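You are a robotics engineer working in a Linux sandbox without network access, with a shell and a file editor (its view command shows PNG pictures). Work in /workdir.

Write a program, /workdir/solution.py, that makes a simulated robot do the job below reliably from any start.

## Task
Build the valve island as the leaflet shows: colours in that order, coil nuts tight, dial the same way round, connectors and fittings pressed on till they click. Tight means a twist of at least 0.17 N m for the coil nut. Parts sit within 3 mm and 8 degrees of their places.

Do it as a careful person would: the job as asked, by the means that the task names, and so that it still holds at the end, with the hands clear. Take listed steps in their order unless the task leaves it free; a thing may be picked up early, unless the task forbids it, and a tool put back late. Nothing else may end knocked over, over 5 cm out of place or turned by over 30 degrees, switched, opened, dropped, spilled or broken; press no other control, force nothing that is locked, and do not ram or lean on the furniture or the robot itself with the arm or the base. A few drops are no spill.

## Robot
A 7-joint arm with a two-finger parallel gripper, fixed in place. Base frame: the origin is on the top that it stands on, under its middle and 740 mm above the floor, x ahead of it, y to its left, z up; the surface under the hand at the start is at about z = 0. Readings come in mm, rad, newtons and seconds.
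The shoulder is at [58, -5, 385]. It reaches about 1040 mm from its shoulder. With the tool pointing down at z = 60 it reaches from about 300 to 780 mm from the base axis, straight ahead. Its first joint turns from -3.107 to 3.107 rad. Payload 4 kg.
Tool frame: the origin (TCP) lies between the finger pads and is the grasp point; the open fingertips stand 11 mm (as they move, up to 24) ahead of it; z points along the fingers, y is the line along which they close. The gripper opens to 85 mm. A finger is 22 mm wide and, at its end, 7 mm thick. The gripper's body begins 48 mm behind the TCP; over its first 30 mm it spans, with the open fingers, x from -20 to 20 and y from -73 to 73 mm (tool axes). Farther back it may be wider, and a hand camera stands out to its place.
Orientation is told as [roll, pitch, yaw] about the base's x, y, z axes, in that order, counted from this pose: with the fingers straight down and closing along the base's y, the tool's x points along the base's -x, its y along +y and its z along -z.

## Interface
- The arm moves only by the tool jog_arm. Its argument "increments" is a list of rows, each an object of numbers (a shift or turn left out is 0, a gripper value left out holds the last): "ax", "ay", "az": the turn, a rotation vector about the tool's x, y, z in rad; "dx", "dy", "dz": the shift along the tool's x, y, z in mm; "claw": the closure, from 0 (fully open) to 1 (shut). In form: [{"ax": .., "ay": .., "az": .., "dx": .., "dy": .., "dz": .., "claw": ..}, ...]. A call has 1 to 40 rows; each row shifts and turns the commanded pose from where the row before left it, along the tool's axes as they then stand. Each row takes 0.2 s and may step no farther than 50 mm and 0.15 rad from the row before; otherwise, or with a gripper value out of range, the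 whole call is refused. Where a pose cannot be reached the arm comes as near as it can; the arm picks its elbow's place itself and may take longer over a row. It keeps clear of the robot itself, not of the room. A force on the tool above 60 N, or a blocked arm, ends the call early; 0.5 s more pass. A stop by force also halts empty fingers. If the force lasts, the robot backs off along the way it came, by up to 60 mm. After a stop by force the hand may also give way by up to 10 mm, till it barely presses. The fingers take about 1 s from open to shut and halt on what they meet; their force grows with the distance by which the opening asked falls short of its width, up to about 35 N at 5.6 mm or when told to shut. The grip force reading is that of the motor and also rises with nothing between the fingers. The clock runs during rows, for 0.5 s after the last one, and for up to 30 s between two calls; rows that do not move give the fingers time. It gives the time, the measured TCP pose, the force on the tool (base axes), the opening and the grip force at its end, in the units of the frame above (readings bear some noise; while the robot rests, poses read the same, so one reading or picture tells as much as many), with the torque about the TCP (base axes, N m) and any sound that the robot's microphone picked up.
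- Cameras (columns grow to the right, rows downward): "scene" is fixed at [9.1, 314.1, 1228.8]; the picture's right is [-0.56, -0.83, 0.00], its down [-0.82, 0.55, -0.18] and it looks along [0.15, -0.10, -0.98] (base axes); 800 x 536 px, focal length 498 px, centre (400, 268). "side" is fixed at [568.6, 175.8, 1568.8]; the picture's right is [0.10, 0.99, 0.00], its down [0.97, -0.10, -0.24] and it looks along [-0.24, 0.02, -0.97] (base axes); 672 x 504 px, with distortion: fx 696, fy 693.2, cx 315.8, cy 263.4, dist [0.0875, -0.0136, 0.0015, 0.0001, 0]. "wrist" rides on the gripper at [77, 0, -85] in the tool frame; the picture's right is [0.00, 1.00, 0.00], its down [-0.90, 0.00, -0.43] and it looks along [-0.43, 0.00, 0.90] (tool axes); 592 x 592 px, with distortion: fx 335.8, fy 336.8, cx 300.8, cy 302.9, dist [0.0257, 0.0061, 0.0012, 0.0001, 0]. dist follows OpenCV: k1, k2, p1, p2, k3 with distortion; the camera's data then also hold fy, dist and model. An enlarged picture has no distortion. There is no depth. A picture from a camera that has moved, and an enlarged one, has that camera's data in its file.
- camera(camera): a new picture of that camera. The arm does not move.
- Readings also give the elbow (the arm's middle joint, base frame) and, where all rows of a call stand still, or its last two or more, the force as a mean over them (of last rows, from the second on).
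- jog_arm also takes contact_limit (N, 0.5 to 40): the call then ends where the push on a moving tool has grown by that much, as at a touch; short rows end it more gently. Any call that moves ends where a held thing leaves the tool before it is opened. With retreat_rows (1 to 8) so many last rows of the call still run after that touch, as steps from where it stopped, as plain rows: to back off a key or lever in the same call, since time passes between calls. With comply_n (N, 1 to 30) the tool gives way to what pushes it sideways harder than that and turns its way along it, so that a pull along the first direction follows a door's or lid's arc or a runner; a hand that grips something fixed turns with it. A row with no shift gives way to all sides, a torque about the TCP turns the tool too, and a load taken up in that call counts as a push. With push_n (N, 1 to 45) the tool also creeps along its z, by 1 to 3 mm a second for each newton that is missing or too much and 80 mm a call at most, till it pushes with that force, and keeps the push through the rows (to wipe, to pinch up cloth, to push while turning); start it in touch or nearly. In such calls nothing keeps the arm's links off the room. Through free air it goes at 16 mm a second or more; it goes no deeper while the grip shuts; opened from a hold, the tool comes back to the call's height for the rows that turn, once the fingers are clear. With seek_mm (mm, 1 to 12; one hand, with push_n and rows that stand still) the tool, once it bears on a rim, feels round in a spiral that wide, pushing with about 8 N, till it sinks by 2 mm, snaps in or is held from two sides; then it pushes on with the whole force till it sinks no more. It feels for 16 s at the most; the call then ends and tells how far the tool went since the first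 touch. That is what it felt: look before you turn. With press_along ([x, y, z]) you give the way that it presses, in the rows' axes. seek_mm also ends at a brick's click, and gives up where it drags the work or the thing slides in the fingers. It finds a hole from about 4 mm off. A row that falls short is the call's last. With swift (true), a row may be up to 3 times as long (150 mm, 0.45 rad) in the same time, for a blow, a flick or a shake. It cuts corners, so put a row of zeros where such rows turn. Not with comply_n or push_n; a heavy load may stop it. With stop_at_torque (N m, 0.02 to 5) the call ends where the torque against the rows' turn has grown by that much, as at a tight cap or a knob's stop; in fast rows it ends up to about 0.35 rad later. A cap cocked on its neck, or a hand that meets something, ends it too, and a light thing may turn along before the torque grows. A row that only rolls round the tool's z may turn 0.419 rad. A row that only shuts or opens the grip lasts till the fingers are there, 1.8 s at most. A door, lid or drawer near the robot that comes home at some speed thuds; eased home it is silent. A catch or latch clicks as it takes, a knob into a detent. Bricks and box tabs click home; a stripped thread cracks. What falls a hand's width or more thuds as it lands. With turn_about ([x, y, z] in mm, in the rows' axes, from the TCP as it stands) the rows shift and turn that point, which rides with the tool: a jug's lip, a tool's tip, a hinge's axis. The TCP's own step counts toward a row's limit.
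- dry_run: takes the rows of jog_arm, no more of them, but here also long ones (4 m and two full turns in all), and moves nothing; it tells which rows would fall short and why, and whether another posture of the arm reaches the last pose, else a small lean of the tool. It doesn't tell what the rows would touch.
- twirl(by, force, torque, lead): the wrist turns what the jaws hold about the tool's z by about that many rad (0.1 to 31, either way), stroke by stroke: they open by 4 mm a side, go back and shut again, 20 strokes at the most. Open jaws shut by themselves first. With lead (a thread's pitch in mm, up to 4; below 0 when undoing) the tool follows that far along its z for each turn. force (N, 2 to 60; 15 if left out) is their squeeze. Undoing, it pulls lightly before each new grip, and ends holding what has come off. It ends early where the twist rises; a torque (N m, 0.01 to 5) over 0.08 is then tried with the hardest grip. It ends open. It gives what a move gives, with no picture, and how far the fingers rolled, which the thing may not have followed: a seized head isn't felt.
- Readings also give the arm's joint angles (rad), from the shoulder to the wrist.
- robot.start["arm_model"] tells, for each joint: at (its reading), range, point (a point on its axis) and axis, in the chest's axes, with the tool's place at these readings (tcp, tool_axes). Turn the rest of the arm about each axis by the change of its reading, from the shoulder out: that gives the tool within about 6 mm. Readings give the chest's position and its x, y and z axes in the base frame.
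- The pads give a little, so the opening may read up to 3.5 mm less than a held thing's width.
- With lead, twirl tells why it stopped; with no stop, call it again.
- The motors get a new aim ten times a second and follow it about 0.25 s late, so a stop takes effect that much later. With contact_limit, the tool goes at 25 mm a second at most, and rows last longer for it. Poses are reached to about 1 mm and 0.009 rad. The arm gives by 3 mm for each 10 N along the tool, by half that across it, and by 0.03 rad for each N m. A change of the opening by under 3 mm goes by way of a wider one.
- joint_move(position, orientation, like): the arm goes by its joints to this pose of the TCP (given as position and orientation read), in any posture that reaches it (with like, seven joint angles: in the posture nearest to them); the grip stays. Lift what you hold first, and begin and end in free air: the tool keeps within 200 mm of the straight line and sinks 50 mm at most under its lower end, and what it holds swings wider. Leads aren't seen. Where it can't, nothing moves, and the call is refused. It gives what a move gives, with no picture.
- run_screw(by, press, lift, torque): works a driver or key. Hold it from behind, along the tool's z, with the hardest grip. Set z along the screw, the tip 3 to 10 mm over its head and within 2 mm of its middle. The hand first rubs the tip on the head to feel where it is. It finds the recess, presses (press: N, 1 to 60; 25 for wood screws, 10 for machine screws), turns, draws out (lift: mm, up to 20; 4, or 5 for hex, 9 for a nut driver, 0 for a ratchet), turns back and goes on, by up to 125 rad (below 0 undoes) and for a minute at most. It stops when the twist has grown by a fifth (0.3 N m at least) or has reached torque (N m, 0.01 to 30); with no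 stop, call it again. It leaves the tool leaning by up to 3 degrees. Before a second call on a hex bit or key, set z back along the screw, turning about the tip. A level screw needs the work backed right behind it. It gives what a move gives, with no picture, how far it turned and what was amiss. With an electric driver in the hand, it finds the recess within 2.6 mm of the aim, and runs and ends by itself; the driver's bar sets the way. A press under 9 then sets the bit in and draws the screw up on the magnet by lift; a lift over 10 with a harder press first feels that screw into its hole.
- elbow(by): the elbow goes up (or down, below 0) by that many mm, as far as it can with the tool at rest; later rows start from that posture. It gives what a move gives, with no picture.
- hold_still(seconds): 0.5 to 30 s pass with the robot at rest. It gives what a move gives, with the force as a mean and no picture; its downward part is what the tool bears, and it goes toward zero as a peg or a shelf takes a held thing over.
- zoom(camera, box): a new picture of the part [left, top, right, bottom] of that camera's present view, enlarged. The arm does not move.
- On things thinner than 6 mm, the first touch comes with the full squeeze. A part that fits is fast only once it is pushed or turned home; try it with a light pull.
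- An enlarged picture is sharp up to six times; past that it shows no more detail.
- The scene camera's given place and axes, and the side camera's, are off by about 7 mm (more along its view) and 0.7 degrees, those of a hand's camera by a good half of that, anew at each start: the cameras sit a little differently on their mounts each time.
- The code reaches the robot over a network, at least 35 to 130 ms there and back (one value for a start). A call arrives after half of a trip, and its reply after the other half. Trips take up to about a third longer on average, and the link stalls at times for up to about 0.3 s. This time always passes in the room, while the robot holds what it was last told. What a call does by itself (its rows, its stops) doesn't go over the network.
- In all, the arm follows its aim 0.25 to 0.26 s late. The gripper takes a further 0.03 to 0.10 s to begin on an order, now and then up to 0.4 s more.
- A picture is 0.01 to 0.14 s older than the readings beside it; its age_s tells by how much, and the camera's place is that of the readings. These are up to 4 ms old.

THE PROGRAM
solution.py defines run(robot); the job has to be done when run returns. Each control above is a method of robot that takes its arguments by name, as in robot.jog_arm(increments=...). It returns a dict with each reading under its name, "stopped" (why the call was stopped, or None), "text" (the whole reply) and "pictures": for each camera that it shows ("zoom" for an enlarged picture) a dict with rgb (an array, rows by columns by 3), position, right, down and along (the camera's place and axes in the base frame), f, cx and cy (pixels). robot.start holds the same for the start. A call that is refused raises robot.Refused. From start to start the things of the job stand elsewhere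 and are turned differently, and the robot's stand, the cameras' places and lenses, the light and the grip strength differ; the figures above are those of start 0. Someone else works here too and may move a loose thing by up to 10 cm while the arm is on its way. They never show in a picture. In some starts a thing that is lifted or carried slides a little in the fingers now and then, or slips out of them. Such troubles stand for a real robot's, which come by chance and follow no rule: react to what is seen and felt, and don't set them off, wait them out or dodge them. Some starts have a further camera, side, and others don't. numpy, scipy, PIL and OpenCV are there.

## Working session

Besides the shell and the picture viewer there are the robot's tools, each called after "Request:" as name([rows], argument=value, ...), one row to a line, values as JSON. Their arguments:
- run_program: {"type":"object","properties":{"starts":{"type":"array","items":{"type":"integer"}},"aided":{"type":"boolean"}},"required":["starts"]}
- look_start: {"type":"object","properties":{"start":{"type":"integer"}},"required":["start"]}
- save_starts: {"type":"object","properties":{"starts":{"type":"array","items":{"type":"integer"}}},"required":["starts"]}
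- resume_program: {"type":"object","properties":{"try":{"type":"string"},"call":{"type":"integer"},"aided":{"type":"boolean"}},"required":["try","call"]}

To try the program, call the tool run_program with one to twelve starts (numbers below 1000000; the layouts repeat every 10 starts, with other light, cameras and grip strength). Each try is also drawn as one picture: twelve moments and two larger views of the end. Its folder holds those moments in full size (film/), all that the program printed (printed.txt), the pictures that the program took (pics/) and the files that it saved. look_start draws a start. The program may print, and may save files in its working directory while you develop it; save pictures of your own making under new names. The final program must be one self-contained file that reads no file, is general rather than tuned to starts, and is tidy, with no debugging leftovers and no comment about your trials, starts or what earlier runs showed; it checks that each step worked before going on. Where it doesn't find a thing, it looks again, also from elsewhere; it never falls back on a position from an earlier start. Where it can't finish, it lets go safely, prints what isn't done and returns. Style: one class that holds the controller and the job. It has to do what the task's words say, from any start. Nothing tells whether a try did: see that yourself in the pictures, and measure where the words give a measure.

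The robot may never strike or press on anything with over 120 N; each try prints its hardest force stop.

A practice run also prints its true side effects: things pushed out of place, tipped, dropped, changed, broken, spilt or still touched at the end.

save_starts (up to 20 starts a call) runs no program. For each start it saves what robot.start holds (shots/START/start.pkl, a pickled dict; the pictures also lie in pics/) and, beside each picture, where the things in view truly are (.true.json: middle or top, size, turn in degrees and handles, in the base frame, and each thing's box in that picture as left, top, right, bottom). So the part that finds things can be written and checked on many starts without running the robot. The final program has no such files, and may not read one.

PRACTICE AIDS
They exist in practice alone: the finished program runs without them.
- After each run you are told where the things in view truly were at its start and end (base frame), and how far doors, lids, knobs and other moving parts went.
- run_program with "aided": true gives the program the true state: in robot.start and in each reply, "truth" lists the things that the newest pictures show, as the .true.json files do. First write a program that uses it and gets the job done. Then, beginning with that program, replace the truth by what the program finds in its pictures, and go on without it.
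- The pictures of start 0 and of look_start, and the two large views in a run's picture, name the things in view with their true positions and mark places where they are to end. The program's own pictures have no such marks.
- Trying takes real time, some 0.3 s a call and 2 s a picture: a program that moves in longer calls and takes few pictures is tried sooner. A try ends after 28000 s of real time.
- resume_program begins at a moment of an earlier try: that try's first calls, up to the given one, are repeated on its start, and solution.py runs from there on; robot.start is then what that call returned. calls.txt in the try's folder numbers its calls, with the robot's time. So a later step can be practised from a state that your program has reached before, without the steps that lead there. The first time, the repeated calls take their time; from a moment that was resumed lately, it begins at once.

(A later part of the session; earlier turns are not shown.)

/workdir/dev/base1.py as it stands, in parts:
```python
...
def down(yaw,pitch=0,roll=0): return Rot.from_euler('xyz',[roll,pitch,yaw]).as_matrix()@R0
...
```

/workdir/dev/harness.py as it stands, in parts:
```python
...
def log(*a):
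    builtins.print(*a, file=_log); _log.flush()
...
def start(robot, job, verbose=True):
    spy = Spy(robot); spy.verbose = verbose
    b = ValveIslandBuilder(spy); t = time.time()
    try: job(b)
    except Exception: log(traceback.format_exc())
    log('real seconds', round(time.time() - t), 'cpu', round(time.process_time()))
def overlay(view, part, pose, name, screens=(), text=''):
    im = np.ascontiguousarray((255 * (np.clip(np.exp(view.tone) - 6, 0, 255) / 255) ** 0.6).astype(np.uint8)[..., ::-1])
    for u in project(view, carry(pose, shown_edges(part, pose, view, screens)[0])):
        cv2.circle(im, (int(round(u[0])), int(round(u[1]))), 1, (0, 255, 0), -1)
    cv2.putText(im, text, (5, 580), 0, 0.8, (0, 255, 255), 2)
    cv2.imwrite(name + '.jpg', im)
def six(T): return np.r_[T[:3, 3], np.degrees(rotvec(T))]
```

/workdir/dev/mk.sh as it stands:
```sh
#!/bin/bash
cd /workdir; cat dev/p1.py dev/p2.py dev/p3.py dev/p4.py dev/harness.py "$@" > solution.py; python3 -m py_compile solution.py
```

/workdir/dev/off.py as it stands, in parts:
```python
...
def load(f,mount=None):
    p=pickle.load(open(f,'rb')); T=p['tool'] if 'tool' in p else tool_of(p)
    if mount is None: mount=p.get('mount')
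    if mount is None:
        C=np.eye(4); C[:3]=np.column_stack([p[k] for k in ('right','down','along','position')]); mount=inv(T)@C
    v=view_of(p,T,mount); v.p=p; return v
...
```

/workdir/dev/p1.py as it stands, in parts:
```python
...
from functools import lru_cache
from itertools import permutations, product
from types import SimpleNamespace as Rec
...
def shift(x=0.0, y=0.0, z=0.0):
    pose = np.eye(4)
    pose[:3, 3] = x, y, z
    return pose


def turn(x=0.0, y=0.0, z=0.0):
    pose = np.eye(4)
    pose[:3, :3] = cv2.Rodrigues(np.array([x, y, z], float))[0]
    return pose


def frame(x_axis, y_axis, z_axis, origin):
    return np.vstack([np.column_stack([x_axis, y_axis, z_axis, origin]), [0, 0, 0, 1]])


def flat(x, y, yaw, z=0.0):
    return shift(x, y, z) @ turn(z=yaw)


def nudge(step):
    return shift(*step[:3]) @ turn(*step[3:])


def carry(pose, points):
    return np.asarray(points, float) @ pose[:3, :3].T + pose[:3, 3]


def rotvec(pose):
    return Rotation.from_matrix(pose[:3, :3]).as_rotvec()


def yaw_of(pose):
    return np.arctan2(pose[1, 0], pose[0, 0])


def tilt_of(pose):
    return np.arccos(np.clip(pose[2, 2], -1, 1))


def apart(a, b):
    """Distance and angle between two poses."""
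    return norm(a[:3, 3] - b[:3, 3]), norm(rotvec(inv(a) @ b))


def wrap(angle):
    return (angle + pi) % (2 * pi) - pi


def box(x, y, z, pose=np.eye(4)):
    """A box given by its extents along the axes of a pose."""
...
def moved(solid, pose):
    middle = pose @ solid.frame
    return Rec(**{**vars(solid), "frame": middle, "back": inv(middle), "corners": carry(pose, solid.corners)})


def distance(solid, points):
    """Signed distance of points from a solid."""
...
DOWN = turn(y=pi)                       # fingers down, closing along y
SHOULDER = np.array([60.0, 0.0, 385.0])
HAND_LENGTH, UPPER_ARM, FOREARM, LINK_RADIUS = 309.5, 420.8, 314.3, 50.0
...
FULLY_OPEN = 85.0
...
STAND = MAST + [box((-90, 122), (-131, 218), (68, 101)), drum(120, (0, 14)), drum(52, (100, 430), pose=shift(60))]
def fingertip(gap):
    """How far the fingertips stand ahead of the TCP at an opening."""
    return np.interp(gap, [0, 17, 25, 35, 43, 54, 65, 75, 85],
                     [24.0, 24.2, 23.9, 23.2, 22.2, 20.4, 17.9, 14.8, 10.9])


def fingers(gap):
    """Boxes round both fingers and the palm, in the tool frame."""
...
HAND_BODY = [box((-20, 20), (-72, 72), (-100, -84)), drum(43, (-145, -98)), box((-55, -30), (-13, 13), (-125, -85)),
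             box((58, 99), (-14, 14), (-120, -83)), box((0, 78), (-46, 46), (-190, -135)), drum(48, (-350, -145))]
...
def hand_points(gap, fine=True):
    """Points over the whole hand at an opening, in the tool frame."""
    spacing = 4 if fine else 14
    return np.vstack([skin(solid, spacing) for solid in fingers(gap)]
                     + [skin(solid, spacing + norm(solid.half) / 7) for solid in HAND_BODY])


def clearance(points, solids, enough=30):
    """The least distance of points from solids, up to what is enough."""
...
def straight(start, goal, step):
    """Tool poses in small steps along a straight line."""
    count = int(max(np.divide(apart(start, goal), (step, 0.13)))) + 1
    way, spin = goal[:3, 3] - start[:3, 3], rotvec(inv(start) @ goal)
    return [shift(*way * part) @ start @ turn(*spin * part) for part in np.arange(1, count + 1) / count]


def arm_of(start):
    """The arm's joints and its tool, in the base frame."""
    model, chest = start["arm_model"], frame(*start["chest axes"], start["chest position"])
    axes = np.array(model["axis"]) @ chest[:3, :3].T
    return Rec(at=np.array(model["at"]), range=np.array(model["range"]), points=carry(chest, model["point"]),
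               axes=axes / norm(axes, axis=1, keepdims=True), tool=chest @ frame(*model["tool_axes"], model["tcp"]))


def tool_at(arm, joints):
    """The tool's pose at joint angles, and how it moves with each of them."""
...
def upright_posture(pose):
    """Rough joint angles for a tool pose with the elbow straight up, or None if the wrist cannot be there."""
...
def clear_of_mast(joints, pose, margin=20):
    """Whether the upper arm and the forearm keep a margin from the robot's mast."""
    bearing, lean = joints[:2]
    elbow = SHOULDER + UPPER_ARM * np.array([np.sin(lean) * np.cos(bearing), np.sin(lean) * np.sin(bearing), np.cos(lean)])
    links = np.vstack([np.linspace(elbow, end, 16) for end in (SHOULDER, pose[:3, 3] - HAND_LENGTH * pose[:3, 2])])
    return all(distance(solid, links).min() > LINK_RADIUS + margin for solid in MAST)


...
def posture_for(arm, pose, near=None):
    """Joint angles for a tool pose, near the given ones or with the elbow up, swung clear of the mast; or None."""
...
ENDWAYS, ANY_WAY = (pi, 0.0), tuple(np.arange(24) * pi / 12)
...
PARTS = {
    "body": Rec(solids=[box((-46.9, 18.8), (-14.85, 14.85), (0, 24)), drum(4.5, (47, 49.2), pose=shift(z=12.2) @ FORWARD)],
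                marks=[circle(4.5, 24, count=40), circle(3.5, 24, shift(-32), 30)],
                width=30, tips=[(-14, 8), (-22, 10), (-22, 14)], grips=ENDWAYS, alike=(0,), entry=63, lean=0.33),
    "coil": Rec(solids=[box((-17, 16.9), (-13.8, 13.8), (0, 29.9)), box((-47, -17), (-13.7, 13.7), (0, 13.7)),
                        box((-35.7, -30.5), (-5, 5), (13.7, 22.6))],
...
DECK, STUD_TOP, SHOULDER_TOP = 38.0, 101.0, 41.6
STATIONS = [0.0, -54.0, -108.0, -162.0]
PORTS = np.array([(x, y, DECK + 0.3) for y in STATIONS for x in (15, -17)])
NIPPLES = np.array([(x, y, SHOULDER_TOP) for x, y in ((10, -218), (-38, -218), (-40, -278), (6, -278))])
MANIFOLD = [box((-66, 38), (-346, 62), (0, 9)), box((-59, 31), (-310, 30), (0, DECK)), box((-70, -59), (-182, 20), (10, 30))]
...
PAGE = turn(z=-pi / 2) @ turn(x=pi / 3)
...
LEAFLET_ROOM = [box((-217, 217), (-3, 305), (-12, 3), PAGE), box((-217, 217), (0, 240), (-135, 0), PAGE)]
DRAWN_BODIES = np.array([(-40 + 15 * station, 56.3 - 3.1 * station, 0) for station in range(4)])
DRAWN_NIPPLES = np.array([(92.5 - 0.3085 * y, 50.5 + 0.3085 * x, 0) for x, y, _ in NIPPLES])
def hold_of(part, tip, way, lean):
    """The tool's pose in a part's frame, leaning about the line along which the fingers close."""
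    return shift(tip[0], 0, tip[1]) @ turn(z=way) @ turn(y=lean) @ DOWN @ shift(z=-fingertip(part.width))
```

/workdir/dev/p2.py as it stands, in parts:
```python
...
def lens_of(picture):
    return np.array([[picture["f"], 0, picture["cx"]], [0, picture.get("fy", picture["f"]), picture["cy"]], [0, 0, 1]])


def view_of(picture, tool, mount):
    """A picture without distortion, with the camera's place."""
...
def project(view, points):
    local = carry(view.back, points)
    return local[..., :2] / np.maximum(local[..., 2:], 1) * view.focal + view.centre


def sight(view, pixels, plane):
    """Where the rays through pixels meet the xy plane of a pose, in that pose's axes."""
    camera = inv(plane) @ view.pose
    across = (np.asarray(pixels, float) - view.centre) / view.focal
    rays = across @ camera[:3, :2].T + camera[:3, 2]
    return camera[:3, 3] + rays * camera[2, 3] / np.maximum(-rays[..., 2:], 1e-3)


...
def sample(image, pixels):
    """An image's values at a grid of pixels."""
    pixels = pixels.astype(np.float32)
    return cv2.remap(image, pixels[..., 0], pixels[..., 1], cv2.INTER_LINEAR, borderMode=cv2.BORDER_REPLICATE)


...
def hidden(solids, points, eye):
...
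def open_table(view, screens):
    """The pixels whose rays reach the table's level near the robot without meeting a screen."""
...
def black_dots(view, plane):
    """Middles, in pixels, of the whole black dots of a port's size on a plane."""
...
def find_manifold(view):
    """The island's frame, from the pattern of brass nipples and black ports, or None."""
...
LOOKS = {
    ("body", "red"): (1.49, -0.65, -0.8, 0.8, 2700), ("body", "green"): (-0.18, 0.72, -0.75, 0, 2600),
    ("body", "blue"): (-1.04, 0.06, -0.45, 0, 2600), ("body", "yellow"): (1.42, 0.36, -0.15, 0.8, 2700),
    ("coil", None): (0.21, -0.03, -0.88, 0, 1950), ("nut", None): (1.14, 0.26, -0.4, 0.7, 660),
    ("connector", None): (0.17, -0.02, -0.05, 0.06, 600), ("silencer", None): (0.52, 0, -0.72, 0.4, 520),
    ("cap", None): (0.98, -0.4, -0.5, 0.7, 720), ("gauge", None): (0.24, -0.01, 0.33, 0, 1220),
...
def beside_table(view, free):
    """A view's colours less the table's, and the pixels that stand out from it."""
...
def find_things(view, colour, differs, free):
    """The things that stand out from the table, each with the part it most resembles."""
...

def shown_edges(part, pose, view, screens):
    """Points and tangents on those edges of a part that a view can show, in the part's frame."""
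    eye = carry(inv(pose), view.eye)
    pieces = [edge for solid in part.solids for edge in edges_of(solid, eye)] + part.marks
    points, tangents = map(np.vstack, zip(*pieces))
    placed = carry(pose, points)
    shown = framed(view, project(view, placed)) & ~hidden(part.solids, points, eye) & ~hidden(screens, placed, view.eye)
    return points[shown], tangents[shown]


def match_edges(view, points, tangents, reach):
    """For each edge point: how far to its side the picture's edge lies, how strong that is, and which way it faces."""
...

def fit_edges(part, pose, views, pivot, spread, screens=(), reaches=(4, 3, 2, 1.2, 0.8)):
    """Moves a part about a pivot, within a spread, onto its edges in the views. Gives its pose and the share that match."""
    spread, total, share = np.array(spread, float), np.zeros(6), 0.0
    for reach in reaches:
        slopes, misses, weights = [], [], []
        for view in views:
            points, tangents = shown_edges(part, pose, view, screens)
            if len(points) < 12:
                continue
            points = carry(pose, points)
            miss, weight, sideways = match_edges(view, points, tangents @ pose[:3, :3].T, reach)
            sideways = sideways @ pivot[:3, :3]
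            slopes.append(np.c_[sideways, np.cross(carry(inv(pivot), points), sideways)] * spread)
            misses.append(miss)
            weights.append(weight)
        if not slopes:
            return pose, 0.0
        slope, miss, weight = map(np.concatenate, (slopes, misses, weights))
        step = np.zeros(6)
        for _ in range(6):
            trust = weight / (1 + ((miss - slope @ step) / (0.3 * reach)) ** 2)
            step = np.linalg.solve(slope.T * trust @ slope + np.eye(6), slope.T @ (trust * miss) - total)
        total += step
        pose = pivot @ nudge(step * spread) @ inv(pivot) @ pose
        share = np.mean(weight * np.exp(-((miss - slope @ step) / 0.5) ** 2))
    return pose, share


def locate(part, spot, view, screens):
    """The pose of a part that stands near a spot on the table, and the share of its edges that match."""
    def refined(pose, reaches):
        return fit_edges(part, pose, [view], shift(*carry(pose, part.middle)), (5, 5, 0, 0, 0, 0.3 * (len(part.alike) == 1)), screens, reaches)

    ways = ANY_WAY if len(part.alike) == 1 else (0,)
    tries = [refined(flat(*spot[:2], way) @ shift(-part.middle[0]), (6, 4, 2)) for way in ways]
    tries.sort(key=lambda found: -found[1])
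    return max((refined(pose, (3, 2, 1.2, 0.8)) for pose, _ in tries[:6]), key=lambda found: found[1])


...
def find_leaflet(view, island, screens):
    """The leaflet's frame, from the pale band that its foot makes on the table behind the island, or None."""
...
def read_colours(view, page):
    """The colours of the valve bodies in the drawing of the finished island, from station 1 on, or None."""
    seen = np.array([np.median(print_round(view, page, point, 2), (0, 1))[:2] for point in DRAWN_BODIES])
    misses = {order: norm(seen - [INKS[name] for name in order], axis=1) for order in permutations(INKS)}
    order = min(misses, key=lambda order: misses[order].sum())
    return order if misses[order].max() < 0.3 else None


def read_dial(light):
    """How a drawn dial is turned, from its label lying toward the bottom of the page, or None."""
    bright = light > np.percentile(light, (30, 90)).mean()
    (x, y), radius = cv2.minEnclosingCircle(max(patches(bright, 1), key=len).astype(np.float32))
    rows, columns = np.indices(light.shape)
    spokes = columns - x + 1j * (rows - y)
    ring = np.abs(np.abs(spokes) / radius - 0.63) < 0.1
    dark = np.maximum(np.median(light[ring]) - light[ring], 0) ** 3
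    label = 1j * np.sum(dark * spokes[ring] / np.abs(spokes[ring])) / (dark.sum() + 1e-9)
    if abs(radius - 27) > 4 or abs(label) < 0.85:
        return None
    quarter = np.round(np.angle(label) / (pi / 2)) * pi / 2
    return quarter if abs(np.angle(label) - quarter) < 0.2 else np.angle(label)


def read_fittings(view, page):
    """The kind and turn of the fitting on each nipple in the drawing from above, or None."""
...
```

```bash
cd /workdir; sed -i 's/abs(radius - 27) > 4/abs(radius - 24.5) > 3/' dev/p2.py; cp dev/p3.py dev/p3_old.py
cat > dev/p3.py <<'E'


# ---------------------------------------------------------------- the controller and the job

HOVER = 60.0                            # how far from a part the hand stops for a look
APPROACH = 18.0                         # how far over a stud, plug or nipple a part is brought
PICK_PLAY, LEAVE_PLAY = 13.0, 8.0       # how much wider than the part the fingers open
GOOD_MATCH = 0.5                        # the share of a part's edges that a picture has to show
TIGHT, PITCH = 0.23, 1.25               # the twist for a coil nut in N m, and its thread
HARDEST_PRESS = 21.0                    # N
UNSEEN = box((-200, 900), (-900, 900), (0, 280))
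# Side, distance and turn of the hand from which the manifold's ports are sighted.
SIGHTINGS = [((-0.4, 0.2, 1), 230, 2.4), ((0.1, -0.6, 1), 200, 1.6), ((0, -0.2, 1), 290, 0.8), ((0.5, 0, 1), 200, 0),
             ((0, 0, 1), 190, 0), ((0.2, 0.3, 1), 290, -0.8), ((0.1, 0.6, 1), 200, -1.6), ((-0.1, 0, 1), 250, -2.2)]
# Places within easy reach where a part might be set down.
HANDY_SPOTS = np.array([SHOULDER * (1, 1, 0) + radius * np.array([np.cos(bearing), np.sin(bearing), 0])
                        for radius in (400, 440, 360, 480, 520) for bearing in np.arange(-13, 13) * 0.1])


class ValveIslandBuilder:
    """Every step raises RuntimeError, with the reason, if it did not work."""

    def __init__(self, robot):
        self.robot, self.reading = robot, robot.start
        self.lens = robot.start["pictures"]["wrist"]
        self.mount = inv(self.pose) @ frame(*[self.lens[key] for key in ("right", "down", "along", "position")])
        self.arm = arm_of(robot.start)
        self.aim = self.pose            # the pose that the arm was last told to take
        self.island = None
        self.fixtures = STAND + [UNSEEN]    # what stays where it is, the parts already mounted included
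        self.things = []                # what lies loose
        self.on_table = np.zeros(len(HANDY_SPOTS), bool)
        self.load = None                # the held part, its width and its pose in the tool frame

    # ------------------------------------------------------------ moving

    @property
    def pose(self):
        pose = shift(*self.reading["position"])
        pose[:3, :3] = Rotation.from_euler("xyz", self.reading["orientation"]).as_matrix()
        return pose @ DOWN

    @property
    def gap(self):
        return self.reading["finger_gap"]

    def obstacles(self, without=None):
        return self.fixtures + [solid for thing in self.things if thing is not without for solid in thing.solids]

    def check_load(self):
        """Notes where a part has left the fingers, so that it is looked for there."""
        if self.load is not None and (self.gap < 0.4 * self.load.width or "left the" in (self.reading["stopped"] or "")):
            load, self.load = self.load, None
            self.things.append(thing_at(load.name, flat(*self.pose[:2, 3], 0), sure=False))
            raise RuntimeError("it slipped out of the fingers")

    def glide(self, goal, step=20, **options):
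        """Goes straight to a tool pose near by. False if the arm stopped on the way."""
        poses = straight(self.aim, goal, step)
        steps = [inv(a) @ b for a, b in zip([self.aim] + poses, poses)]
        rows = [dict(zip(("dx", "dy", "dz", "ax", "ay", "az"), map(float, [*step[:3, 3], *rotvec(step)]))) for step in steps]
        for first in range(0, len(rows), 40):
            self.reading = self.robot.jog_arm(increments=rows[first:first + 40], **options)
            self.aim = self.pose if self.reading["stopped"] else poses[min(first + 40, len(poses)) - 1]
            self.check_load()
            if self.reading["stopped"]:
                return False
        return True

    def rest(self):
        self.reading = self.robot.hold_still(seconds=0.5)
        self.check_load()

    def open_to(self, gap):
        if abs(gap - self.gap) > 1.5:
            self.reading = self.robot.jog_arm(increments=[{"claw": float(np.clip(1 - gap / FULLY_OPEN, 0, 1))}])

    def room_at(self, pose, solids, gap=None):
        """How far the hand and its load would be from the table and from solids."""
        points = hand_points(round(gap or self.gap), False)
        if self.load is not None:
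            points = np.vstack([points, carry(self.load.held, self.load.part.points)])
        points = carry(pose, points)
        return min(clearance(points, solids), points[:, 2].min())

    def raised(self, joints, height):
        """A posture like the given one with the tool lifted to a height, as a list of one or none."""
        pose = tool_at(self.arm, joints)[0]
        outward = pose[:2, 3] - HAND_LENGTH * pose[:2, 2] - SHOULDER[:2]
        for out in (0, 12, 30, -30, 60, 100) if pose[2, 3] < height - 15 else ():
            lifted = posture_for(self.arm, shift(*outward / norm(outward) * out, height - pose[2, 3]) @ pose, joints)
            if lifted is not None:
                return [lifted]
        return []

    def ways_to(self, goal):
        """The postures of each free way to a tool pose, the lowest way first."""
        solids, first, last = self.obstacles(), np.array(self.reading["joint angles"]), posture_for(self.arm, goal)
        ends = [(pose, self.room_at(pose, solids) - 3) for pose in (self.pose, goal)]
        mast_margin = 18 if clear_of_mast(first, self.pose, 20) else -LINK_RADIUS

        def free(start, end):
            for joints in np.linspace(start, end, int(np.abs(end - start).max() / 0.06) + 3)[1:]:
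                pose = tool_at(self.arm, joints)[0]
                needed = min(24, *[room + 0.15 * apart(pose, at)[0] for at, room in ends])
                if not clear_of_mast(joints, pose, mast_margin) or self.room_at(pose, solids) < needed:
                    return False
            return True

        for detour, height in product((False, True), (0, 90, 130, 170, 210, 260, 320, 380)) if last is not None else ():
            stops = [first, *self.raised(first, height), *self.raised(last, height), last]
            if detour:
                bearing = np.clip((first[0] + last[0]) / 2, -1.2, 0.7)
                middle = self.raised(upright_posture(over_table(bearing, 360, 60)), max(height, 90))
                stops = [first, *self.raised(first, height), *middle, *self.raised(last, height), last]
            if all(map(free, stops, stops[1:])):
                yield [joints for start, end in zip(stops, stops[1:])
                       for joints in np.linspace(start, end, int(np.abs(end - start)[:4].max() / 1.1) + 2)[1:]]

    def travel(self, goal):
        """Goes to a tool pose through free air, with the elbow up."""
        for refusals in range(4):
            way = next(islice(self.ways_to(goal), 2 * refusals, None), None)
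            if way is None:
                break
            try:
                for joints in way:
                    self.swing_to(goal if joints is way[-1] else tool_at(self.arm, joints)[0], joints)
                return
            except self.robot.Refused:
                continue
        raise RuntimeError("there is no free way for the arm")

    def swing_to(self, pose, joints):
        angles = Rotation.from_matrix((pose @ DOWN)[:3, :3]).as_euler("xyz")
        self.reading = self.robot.joint_move(position=pose[:3, 3].tolist(), orientation=angles.tolist(), like=joints.tolist())
        stopped = self.reading["stopped"] or np.greater(apart(self.pose, pose), (6, 0.05)).any()
        self.aim = self.pose if stopped else pose
        self.check_load()
        if stopped:
            raise RuntimeError("the arm was stopped on its way")

    # ------------------------------------------------------------ seeing

    def picture(self):
        return view_of(self.robot.camera(camera="wrist")["pictures"]["wrist"], self.pose, self.mount)

    def close_up(self, point, radius):
        """An enlarged view of what lies within a radius of a point."""
        local = carry(inv(self.pose @ self.mount), point)
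        middle = cv2.projectPoints(local, np.zeros(3), np.zeros(3), lens_of(self.lens),
                                   np.array(self.lens.get("dist", np.zeros(5)), float))[0].ravel()
        size = np.array(self.lens["rgb"].shape[1::-1])
        half = np.clip(radius * self.lens["f"] * norm(local) / local[2] ** 2, size.min() / 12, size.min() / 2)
        middle = np.clip(middle, half, size - half)
        reply = self.robot.zoom(camera="wrist", box=[int(edge) for edge in np.r_[middle - half, middle + half]])
        return view_of(reply["pictures"]["zoom"], self.pose, self.mount)

    def view_on(self, part, pose):
        """A close view of a part, once the arm is at rest."""
        self.rest()
        return self.close_up(carry(pose, part.middle), part.radius + 9)

    def screens(self):
        """All that may hide a loose thing from the camera."""
        hand = [moved(solid, self.pose) for solid in fingers(self.gap) + HAND_BODY[:1]]
        return hand + [solid for solid in self.fixtures if solid is not UNSEEN]

    def look_at(self, target, span, side=(0, 0, 1), twist=0.0):
        """Brings the camera to a distance from a target, as nearly on the given side of it as the room allows."""
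        solids, options = self.obstacles(), []
        side = np.divide(side, norm(side))
        facing = shift(*target) @ turn(z=np.arctan2(side[1], side[0])) @ turn(y=np.arccos(side[2]))
        slants = [(0, 0)] + [(slant, bearing) for slant in (0.15, 0.3, 0.5, 0.7) for bearing in np.arange(8) * pi / 4]
        for (slant, bearing), roll, aside, farther in product(slants, np.arange(16) * pi / 8, (0, 0.3), (1, 1.4)):
            eye = facing @ turn(slant * np.cos(bearing), slant * np.sin(bearing)) @ shift(z=span * farther)
            pose = eye @ turn(z=roll) @ DOWN @ turn(x=-aside) @ inv(self.mount)
            joints = upright_posture(pose) if pose[2, 2] < -0.6 else None
            if joints is not None and joints[1] > 0.15 and 0.5 < joints[3] < 2.45 and abs(joints[6]) < 2.7:
                options.append((slant + 0.15 * aside + 0.6 * (farther - 1) + 0.05 * abs(joints[6] - twist), pose, eye[:3, 3]))
        blinds = STAND + [solid for solid in self.fixtures if solid.half[0] > 200 and solid is not UNSEEN]
        blinds = [solid for solid in blinds if distance(solid, target) > 0]
        for _, pose, eye in sorted(options, key=lambda option: option[0])[:400]:
            if (not hidden(blinds, np.array([target]), eye).any() and self.room_at(pose, solids, FULLY_OPEN) > 20
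                    and next(self.ways_to(pose), None) is not None):
                self.travel(pose)
                self.open_to(FULLY_OPEN)
                return self.rest()
        raise RuntimeError("there is no place to look from")

    def scan(self):
        """Takes a picture and brings the list of loose things up to date."""
        view = self.picture()
        free = open_table(view, self.screens())
        if free.mean() < 0.02:
            return
        colour, differs = beside_table(view, free)
        bare = cv2.erode((free & ~differs).astype(np.uint8), np.ones((7, 7), np.uint8), borderValue=0)
        self.on_table |= sample(bare, project(view, HANDY_SPOTS[None]))[0] > 0
        self.things = [thing for thing in self.things if not sample(bare, project(view, thing.spot[None, None]))[0, 0]]
        for thing in self.things:
            thing.blur *= 1.03
        for new in find_things(view, colour, differs, free):
            rivals = [old for old in self.things if norm(old.spot - new.spot) < 22 or distance(new.solids[0], old.spot) < 0]
            if all(new.blur < old.blur for old in rivals):
                self.forget(*rivals)
                self.things.append(new)

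    def forget(self, *things):
        self.things = [known for known in self.things if not any(known is thing for thing in things)]

    # ------------------------------------------------------------ planning a hold

    def room_along(self, start, end, gap, solids):
        """The room round the hand on a straight way, or None if the arm cannot go it."""
        poses = [start] + straight(start, end, 12)
        if any(upright_posture(pose) is None for pose in poses):
            return None
        points, room = hand_points(round(min(gap, FULLY_OPEN))), 8
        for pose in poses:
            room = clearance(carry(pose, points), solids, room)
            if room < 1.5:
                return None
        postures = [posture_for(self.arm, pose) for pose in (start, end, poses[len(poses) // 2])]
        return None if any(joints is None for joints in postures) else room

    def best_way_round(self, pose, ways, hold, width, solids, rise=None):
        """Cost and tool pose of the best way to take a part at a pose with a hold, or to lower it there; or None."""
        options = []
        for way in ways:
            tool = shift(*pose[:3, 3]) @ turn(z=way) @ shift(*-pose[:3, 3]) @ pose @ hold
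            joints = upright_posture(tool)
            if joints is not None and carry(tool, hand_points(round(width), False))[:, 2].min() > 1.5:
                strain = 0.02 * abs(joints[6]) + 0.3 * max(abs(joints[6]) - 2.5, 0) + 4 * max(joints[3] - 2.5, 0)
                options.append((strain + 0.5 * max(0.7 - joints[3], 0), tool))
        best = None
        for strain, tool in sorted(options, key=lambda option: option[0]):
            if best is not None and strain > best[0]:
                break
            above = tool @ shift(z=-HOVER) if rise is None else shift(z=rise) @ tool
            room = self.room_along(tool, above, width + (PICK_PLAY if rise is None else LEAVE_PLAY), solids)
            if room is not None and (best is None or strain + 0.04 * (8 - room) < best[0]):
                best = strain + 0.04 * (8 - room), tool
        return best

    def seating(self, part, seat, hold, solids):
        """Cost and tool pose of the best way to bring a part into its seat with a hold, or None."""
        if tilt_of(hold @ DOWN) > part.lean:
            return None
        return self.best_way_round(seat, part.alike, hold, part.width, solids, max(part.entry + APPROACH, 50))

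    def plan_hold(self, part, thing, seat):
        """The tool's pose to pick a thing up so that it can go straight into its seat, or None."""
        holds = [(abs(lean) + 0.1 * rank + 0.03 * abs(wrap(way - pi)), hold_of(part, tip, way, lean))
                 for (rank, tip), way, lean in product(enumerate(part.tips), part.grips, np.arange(-8, 9) * 0.04)]
        best, solids = (np.inf, None), self.obstacles(thing)
        for cost, hold in sorted(holds, key=lambda option: option[0]):
            if cost > best[0] or tilt_of(thing.pose) > 0.2:
                break
            put = self.seating(part, seat, hold, solids)
            take = put and self.best_way_round(thing.pose, part.alike, hold, part.width, solids)
            if take and cost + put[0] + take[0] < best[0]:
                best = cost + put[0] + take[0], take[1]
        return best[1]

    def handy_place(self, part, posture, hold, width, solids):
        """The tool's pose to set a part down, turned as in a posture, on a free spot within easy reach; or None."""
        points = carry(posture, part.points)
        resting = shift(*-carry(posture, part.middle)[:2], -points[:, 2].min()) @ posture
        rooms = [clearance(spot[None] + [[0, 0, 15], [0, 0, 90]], solids, 110) for spot in HANDY_SPOTS]
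        spots = [(norm(spot - self.pose[:3, 3]) - 6 * room, tuple(spot))
                 for spot, room, seen in zip(HANDY_SPOTS, rooms, self.on_table) if seen and room > part.radius + 28]
        for _, spot in sorted(spots)[:8]:
            put = self.best_way_round(shift(*spot) @ resting, ANY_WAY, hold, width, solids, 50)
            if put:
                return put[1]
        return None

    def plan_move(self, part, thing):
        """A way to pick a thing up and set it down handier and more upright: tool pose, width and posture; or None."""
        solids, options = self.obstacles(thing), []
        level_axis = min(thing.pose[:3, 0], thing.pose[:3, 2], key=lambda axis: abs(axis[2]))
        all_round = tilt_of(thing.pose) < 0.2 and max(len(part.alike), len(part.grips)) > 2
        for way in ANY_WAY if all_round else ANY_WAY[::6]:
            axes = turn(z=np.arctan2(level_axis[1], level_axis[0]) + way)
            points = carry(inv(axes) @ thing.pose, part.points)
            middle, width = (points.min(0) + points.max(0)) / 2, np.ptp(points[:, 1])
            for tip in (0, pi / 2, -pi / 2):
                posture = turn(y=tip) @ inv(axes) @ thing.pose
                if tilt_of(posture) > max(0.3, tilt_of(thing.pose) - 1):
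                    continue
                posture = turn(z=yaw_of(posture)) if tilt_of(posture) < 0.3 else posture
                for lean, depth in product(np.arange(-9, 10) * 0.1, (7, 3, -1)):
                    take = axes @ shift(*middle) @ turn(y=lean) @ DOWN @ shift(z=depth - fingertip(width))
                    options.append((max(abs(lean), abs(lean + tip)) + 0.005 * width - 0.03 * depth, take, width, posture))
        for _, take, width, posture in sorted(options, key=lambda option: option[0]):
            hold = inv(thing.pose) @ take
            if self.best_way_round(thing.pose, (0,), hold, width, solids) and self.handy_place(part, posture, hold, width, solids) is not None:
                return take, width, posture
        return None
E
cat > dev/p4.py <<'E'

    # ------------------------------------------------------------ taking stock

    def find_island(self):
        for bearing, radius in ((0.3, 380), (-0.3, 380), (0, 420), (0.7, 400), (-0.7, 400), (1.2, 400), (-1.2, 400)):
            self.travel(over_table(bearing, radius))
            self.open_to(FULLY_OPEN)
            self.rest()
            self.island = find_manifold(self.picture())
            if self.island is not None:
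                self.fixtures = STAND + [UNSEEN] + [moved(solid, self.island) for solid in MANIFOLD]
                return
        raise RuntimeError("the manifold is not to be seen")

    def read_leaflet(self):
        """The leaflet's frame, the colours that it shows on the stations and the fittings on the nipples."""
        for along, twist in ((-150, 2.6), (-260, 2.0), (-40, -2.4), (-150, 0)):
            side = self.island[:3, :3] @ (-0.45, 0, 0.9)
            self.look_at(carry(self.island, (190, along, 30)), 430, side, twist)
            leaflet = find_leaflet(self.picture(), self.island, self.screens())
            if leaflet is not None:
                page = leaflet @ PAGE
                colours = read_colours(self.close_up(carry(page, DRAWN_BODIES.mean(0)), 62), page)
                self.look_at(carry(page, DRAWN_NIPPLES.mean(0)), 400, side, twist)
                fittings = read_fittings(self.close_up(carry(page, DRAWN_NIPPLES.mean(0)), 55), page)
                if colours and fittings:
                    return leaflet, colours, fittings
        raise RuntimeError("the leaflet cannot be read")

    def calibrate(self):
        """Sights the manifold's ports from all round, to fix its place and the camera's on the hand. False if they disagree."""
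        ports, sightings = carry(self.island, PORTS), []
        for side, span, twist in SIGHTINGS:
            self.look_at(ports.mean(0), span, self.island[:3, :3] @ side, twist)
            view = self.close_up(ports.mean(0), 95)
            for dot in black_dots(view, shift(z=DECK)):
                off = norm((ports - sight(view, dot, shift(z=DECK)))[:, :2], axis=1)
                if off.min() < 14:
                    sightings.append((view.tool, PORTS[off.argmin()], (dot - view.centre) / view.focal))

        def misses(change):
            mount, island = self.mount @ nudge(change[:6]), self.island @ flat(*change[6:])
            seen = [(carry(inv(tool @ mount) @ island, port), ray) for tool, port, ray in sightings]
            return np.concatenate([point[:2] - ray * point[2] for point, ray in seen] + [change[:6] * np.repeat((0.03, 15), 3)])

        fit = least_squares(misses, np.zeros(9), loss="soft_l1", f_scale=0.25, x_scale="jac")
        fit = least_squares(misses, fit.x, loss="cauchy", f_scale=0.4, x_scale="jac")
        log('calibrated', len(sightings), fit.x[:3], fit.x[3:6] * 1000, six(self.island @ flat(*fit.x[6:])), np.median(np.abs(fit.fun)))
        if len({tuple(port) for _, port, _ in sightings}) < len(PORTS) or np.median(np.abs(fit.fun)) > 0.3:
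            return False
        self.mount, self.island = self.mount @ nudge(fit.x[:6]), self.island @ flat(*fit.x[6:])
        return True

    def survey(self, offset=0.0):
        """Looks over the whole table, first toward the robot and then farther out."""
        inner = [over_table(bearing + offset, 380) for bearing in (1.3, 0.8, 0.25, -0.3, -0.85, -1.4)]
        outer = [over_table(bearing + offset, 470) @ turn(y=0.45) for bearing in (-1.3, -0.7, 0.1, 0.7, 1.3)]
        for pose in inner + outer:
            if self.room_at(pose, self.fixtures, FULLY_OPEN) > 20 and next(self.ways_to(pose), None) is not None:
                self.travel(pose)
                self.open_to(FULLY_OPEN)
                self.rest()
                self.scan()

    def take_stock(self):
        """Finds the manifold, the leaflet and the loose parts. Gives the job's steps: each part's name and seat."""
        self.glide(shift(z=max(0, 350 - self.pose[2, 3])) @ self.aim, 40)
        self.find_island()
        leaflet, colours, fittings = self.read_leaflet()
        log('leaflet', six(leaflet), colours, fittings)
        around = STAND + [moved(solid, leaflet) for solid in LEAFLET_ROOM]
        self.fixtures = around + [moved(solid, self.island) for solid in MANIFOLD]
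        if not (self.calibrate() or self.calibrate()):
            raise RuntimeError("the manifold's ports are not where they should be")
        self.fixtures = around + [moved(solid, self.island) for solid in MANIFOLD]
        self.survey()
        steps = [(("body", colour), shift(0, y, DECK)) for colour, y in zip(colours, STATIONS)]
        steps += [((kind, None), shift(x, y, DECK + z)) for kind, x, z in STACK for y in STATIONS]
        steps += [((kind, None), shift(*nipple) @ turn(z=yaw)) for wanted in ("silencer", "cap", "gauge")
                  for (kind, yaw), nipple in zip(fittings, NIPPLES) if kind == wanted]
        return [(name, self.island @ seat) for name, seat in steps]

    # ------------------------------------------------------------ fetching a part

    def inspect(self, name, spot, side):
        """The thing near a spot, with its pose, if a close look proves it to be the named part."""
        self.look_at(spot, 230, side)
        self.scan()
        part, near = PARTS[name[0]], [thing for thing in self.things if norm(thing.spot - spot) < 30]
        thing = min(near, key=lambda thing: thing.unlike[name], default=None)
        if thing is None or thing.unlike[name] > 6 or thing.name[1] not in (None, name[1]):
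            return None
        view = self.close_up(thing.spot, part.radius + 14)
        pose, share = locate(part, thing.spot, view, self.screens())
        log('located', name, six(pose), round(share, 2), round(thing.unlike[name], 1)); note(self, view, part, pose, 'a', share)
        if share < GOOD_MATCH:
            return None
        self.forget(thing)
        self.things.append(thing_at(name, pose))
        return self.things[-1]

    def find(self, name):
        """A loose part of that name. Each round of the search is less choosy and looks from other places."""
        for search, side in enumerate(((0, 0, 1), (0.3, 0.2, 1), (-0.1, -0.35, 1), (0, 0, 1))):
            if search:
                self.survey((0.25, -0.25, 0.1)[search - 1])
            tried = []
            while guesses := [thing for thing in self.things if thing.unlike[name] < 3 + search
                              and all(norm(thing.spot - spot) > 12 for spot in tried)]:
                tried.append(min(guesses, key=lambda thing: max(thing.unlike[name], 1.5) + norm(thing.spot - self.pose[:3, 3]) / 1000).spot)
                thing = self.inspect(name, tried[-1], side)
                if thing is not None:
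                    return thing
        raise RuntimeError("it is not to be found")

    def confirm(self, part, pose, within):
        """The pose of a loose part, if it is still about where it was seen."""
        view = self.view_on(part, pose)
        seen, share = fit_edges(part, pose, view, shift(*carry(pose, part.middle)), (5, 5, 0, 0, 0, 0.2 * (len(part.alike) == 1)), self.screens())
        log('confirm', six(inv(pose) @ seen), round(share, 2)); note(self, view, part, seen, 'b', share)
        if share < 0.4 or apart(pose, seen)[0] > within:
            raise RuntimeError("it is no longer where it was seen")
        return seen

    def pick(self, thing, take, width):
        part, hold = PARTS[thing.name[0]], inv(thing.pose) @ take
        self.open_to(width + PICK_PLAY)
        self.travel(take @ shift(z=-HOVER))
        pose = self.confirm(part, thing.pose, 6)
        take = pose @ hold
        try:
            if not self.glide(take, 5, contact_limit=5):
                raise RuntimeError("the fingers met something on the way down")
            pose = self.confirm(part, pose, 3)
            self.open_to(0)
            if abs(self.gap - width) > 4.5:
                self.open_to(width + PICK_PLAY)
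                raise RuntimeError("the fingers did not close on it")
            self.forget(thing)
            self.load = Rec(name=thing.name, part=part, width=width, held=inv(self.pose) @ pose)
        finally:
            self.glide(take @ shift(z=-HOVER), 12)

    def check_hold(self):
        """Looks at the held part and notes how it lies in the fingers now."""
        part, view = self.load.part, self.view_on(self.load.part, self.pose @ self.load.held)
        pose, pivot = self.pose @ self.load.held, self.pose @ shift(*carry(self.load.held, self.load.part.middle))
        screens = self.screens()
        best, most = fit_edges(part, pose, view, pivot, (1, 0.5, 0.05, 0.01, 0.02, 0.01), screens)
        slides = [pivot @ shift(x, 0, z) @ turn(y=tilt) @ inv(pivot) @ pose
                  for x, z, tilt in product((0, -4, 4), (0, 5, 10), (0, -0.25, 0.25))]
        slid, share = max((fit_edges(part, start, view, pivot, (5, 1, 5, 0.02, 0.2, 0.02), screens) for start in slides), key=lambda fit: fit[1])
        log('in hand', six(inv(pose) @ best), round(most, 2), 'wide', six(inv(pose) @ slid), round(share, 2), 'gap', self.gap)
        if share > most + 0.06:
            best, most = slid, share
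        note(self, view, part, best, 'c', most)
        self.load.held = inv(self.pose) @ best
        return most > 0.4

    def let_go(self):
        width, self.load = self.load.width, None
        self.open_to(width + LEAVE_PLAY)
        self.glide(shift(z=50) @ self.aim, 15)

    def set_aside(self, posture=np.eye(4)):
        """Sets the held part down on a free spot of the table."""
        part = self.load.part
        for _ in range(3):
            put = self.handy_place(part, posture, inv(self.load.held), self.load.width, self.obstacles())
            if put is None:
                raise RuntimeError("there is no room to set it down")
            before = self.load.held
            self.travel(shift(z=25) @ put)
            self.check_hold()
            if np.less(apart(before, self.load.held), (3, 0.06)).all():
                break
        self.glide(shift(z=-6) @ put, 2, contact_limit=3)
        self.things.append(thing_at(self.load.name, self.pose @ self.load.held))
        self.let_go()

    def fetch(self, name, seat):
        """Picks a part up so that it can go into its seat, after moving it if it lies awkwardly."""
        part = PARTS[name[0]]
        for _ in range(4):
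            thing = self.find(name)
            take = self.plan_hold(part, thing, seat)
            if take is not None:
                log('take', six(take @ DOWN), 'hold', six(inv(thing.pose) @ take @ DOWN))
                return self.pick(thing, take, part.width)
            plan = self.plan_move(part, thing)
            if plan is None:
                break
            log('move', six(plan[0] @ DOWN), plan[1])
            self.pick(thing, *plan[:2])
            self.set_aside(plan[2])
        raise RuntimeError("the hand cannot get hold of it")

    # ------------------------------------------------------------ mounting a part

    def line_up(self, seat):
        """Brings the held part over its seat. Gives the tool's pose for the part seated."""
        part = self.load.part
        for looks in range(4):
            put = self.seating(part, seat, inv(self.load.held), self.obstacles())
            if put is None:
                break
            above = shift(z=part.entry + APPROACH) @ put[1]
            if np.greater(apart(self.aim, above), (4, 0.06)).any():
                self.travel(above)
            elif looks:
                return put[1]
            if not self.check_hold():
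                break
        raise RuntimeError("it lies badly in the fingers")

    def height_over(self, goal):
        return self.pose[2, 3] - goal[2, 3]

    def slide_on(self, goal):
        """Lowers a part over the stud and the pin. True if it went all the way."""
        self.glide(shift(z=-2) @ goal, 3, contact_limit=9)
        return self.height_over(goal) < 1.5

    def screw_on(self, goal):
        """Starts a nut on its thread and turns it till it is tight. False if it did not find the thread."""
        self.glide(shift(z=4) @ goal, 1, contact_limit=4)
        if self.height_over(goal) > 8.8:
            return False
        self.load = None
        for _ in range(6):
            twist = TIGHT
            self.reading = self.robot.twirl(by=20, force=15, torque=twist, lead=PITCH)
            self.aim = self.pose
            log('twirl', self.height_over(goal), self.reading['stopped'])
            if "rose to the torque" in self.reading["text"]:
                return True
        self.glide(shift(z=50) @ self.aim, 15)
        raise RuntimeError("it does not come tight")

    def press_on(self, goal):
        """Presses a connector or a fitting on. True if it clicked."""
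        self.glide(shift(z=-1) @ goal, 2, contact_limit=4)
        if self.height_over(goal) > 7.5:
            return False
        for _ in range(14):
            if "snap" in self.reading["text"] or "click" in self.reading["text"]:
                log('click', self.height_over(goal), self.reading['force'])
                self.glide(shift(z=self.height_over(goal)) @ goal, 2)
                return True
            if self.reading["force"][2] > HARDEST_PRESS:
                break
            self.glide(shift(z=-1.2) @ self.aim)
        return False

    def seated(self, name, seat):
        """Whether a close look shows a part in its seat."""
        part = PARTS[name[0]]
        view = self.view_on(part, seat)
        pose, share = fit_edges(part, seat, view, seat, (0.1, 0.1, 5, 0, 0, 0.1 * (len(part.alike) == 1)), self.screens())
        log('seated', six(inv(seat) @ pose), round(share, 2)); note(self, view, part, pose, 'd', share)
        return share > 0.4 and np.less(apart(pose, seat), (2.5, 0.1)).all()

    def install(self, name, seat):
        """Brings the held part into its seat, makes it fast and lets go of it."""
        part = PARTS[name[0]]
        fasten = {"body": self.slide_on, "coil": self.slide_on, "nut": self.screw_on}.get(name[0], self.press_on)
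        for aside in ((0, 0), (0, 0), (1, 0), (-1, 0), (0, 1), (0, -1)):
            goal = shift(*aside) @ self.line_up(seat)
            self.glide(shift(z=part.entry + 3) @ goal, 5, contact_limit=6)
            log('over', six(inv(goal) @ self.pose))
            done = fasten(goal)
            log('fastened', done, round(self.height_over(goal), 1), self.reading['force'])
            if done:
                break
            self.glide(shift(z=part.entry + APPROACH) @ goal, 4)
        else:
            raise RuntimeError("it does not go into its seat")
        self.load = None
        self.open_to(max(self.gap, part.width + LEAVE_PLAY))
        self.glide(shift(z=50) @ self.aim, 15)
        if not self.seated(name, seat):
            raise RuntimeError("it is not seen in its seat")
        self.fixtures += [moved(solid, seat) for solid in part.solids]

    def mount_part(self, name, seat):
        """Fetches and installs a part, and begins anew if that goes wrong."""
        for tries_left in reversed(range(5)):
            try:
                self.fetch(name, seat)
                return self.install(name, seat)
            except RuntimeError as trouble:
                print(f"{' '.join(filter(None, name[::-1]))}: {trouble}"); log('TROUBLE', name, trouble)
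                if not tries_left:
                    raise
            self.free_hand()

    def free_hand(self):
        """Sets down what the hand holds, unless it leaves the fingers before."""
        try:
            if self.load is not None:
                self.set_aside()
        except RuntimeError:
            if self.load is not None:
                raise

    def build(self):
        steps = None
        try:
            steps = self.take_stock()
            while steps:
                log('=====', steps[0][0], self.reading['time'], round(time.time() - T0))
                self.mount_part(*steps[0])
                steps.pop(0)
            print("The valve island is built.")
        except (RuntimeError, self.robot.Refused) as trouble:
            left = "all parts" if steps is None else ", ".join(" ".join(filter(None, name[::-1])) for name, _ in steps)
            print(f"Stopped: {trouble}. Not mounted: {left}.")
        try:
            self.free_hand()
            self.travel(over_table(-0.6, 400))
        except (RuntimeError, self.robot.Refused) as trouble:
            print(f"The hand stays where it is: {trouble}.")
E
python3 - <<'E'
s=open('dev/p1.py').read()
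s=s.replace("from itertools import permutations, product","from itertools import islice, permutations, product")
s=s.replace('''def arm_of(start):''','''def over_table(bearing, radius, height=350.0):
    """A tool pose with the fingers down and the camera on the far side of the hand."""
    return shift(*SHOULDER[:2]) @ turn(z=bearing) @ flat(radius, 0, pi, height) @ DOWN


def arm_of(start):''')
s=s.replace('''PORTS = np''','''STACK = [("coil", 0, 24), ("nut", 0, 54), ("connector", -33, 38)]       # on each body: kind, x, height over the deck
PORTS = np''')
open('dev/p1.py','w').write(s)
s=open('dev/p2.py').read()
s=s.replace('''def shown_edges(''','''def thing_at(name, pose, sure=True):
    """An entry for the list of loose things, for a known part at a pose."""
    part = PARTS[name[0]]
    return Rec(name=name, unlike={other: 9 * (other != name) for other in LOOKS}, blur=np.inf, pose=pose,
               spot=np.r_[carry(pose, part.middle)[:2], 14], solids=[moved(solid, pose) for solid in part.solids])


def shown_edges(''').replace(", sure=True):","):")
a=s.index('def fit_edges'); b=s.index('def locate')
s=s[:a]+'''def fit_edges(part, pose, view, pivot, spread, screens, reaches=(4, 3, 2, 1.2, 0.8)):
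    """Moves a part about a pivot, within a spread, onto its edges in a view. Gives its pose and the share that match."""
    spread, total, share = np.array(spread, float), np.zeros(6), 0.0
    for reach in reaches:
        points, tangents = shown_edges(part, pose, view, screens)
        if len(points) < 12:
            return pose, 0.0
        points = carry(pose, points)
        miss, weight, sideways = match_edges(view, points, tangents @ pose[:3, :3].T, reach)
        sideways = sideways @ pivot[:3, :3]
        slope, step = np.c_[sideways, np.cross(carry(inv(pivot), points), sideways)] * spread, np.zeros(6)
        for _ in range(6):
            trust = weight / (1 + ((miss - slope @ step) / (0.3 * reach)) ** 2)
            step = np.linalg.solve(slope.T * trust @ slope + np.eye(6), slope.T @ (trust * miss) - total)
        total += step
        pose = pivot @ nudge(step * spread) @ inv(pivot) @ pose
        share = np.mean(weight * np.exp(-((miss - slope @ step) / 0.5) ** 2))
    return pose, share


'''+s[b:]
s=s.replace("[view]","view")
open('dev/p2.py','w').write(s)
s=open('dev/p3.py').read()
s=s.replace(", sure=False","")
open('dev/p3.py','w').write(s)
s=open('dev/harness.py').read()
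s+='''T0 = time.time(); _n = [0]
def note(b, view, part, pose, tag, share):
    name = f"{b.robot.n:04}{tag}"
    pickle.dump(dict(pose=pose, tool=view.tool, mount=b.mount, gap=b.gap, kind=[k for k in PARTS if PARTS[k] is part][0], share=share, island=b.island), open(name + '.pk', 'wb'))
    if share < 0.6: overlay(view, part, pose, name, b.screens(), f'{name} {share:.2f}')
def print(*a): builtins.print(*a); log('PRINT', *a)
'''
open('dev/harness.py','w').write(s)
E
cat > dev/full.py <<'E'
def run(robot): start(robot, lambda b: b.build())
E
dev/mk.sh dev/full.py && echo ok; ls runs/016_start30/pics | head
```

```text
ok
000_scene.json
000_scene.png
000_side.json
000_side.png
000_wrist.json
000_wrist.png
005_wrist.json
005_wrist.png
009_wrist.json
009_wrist.png
```

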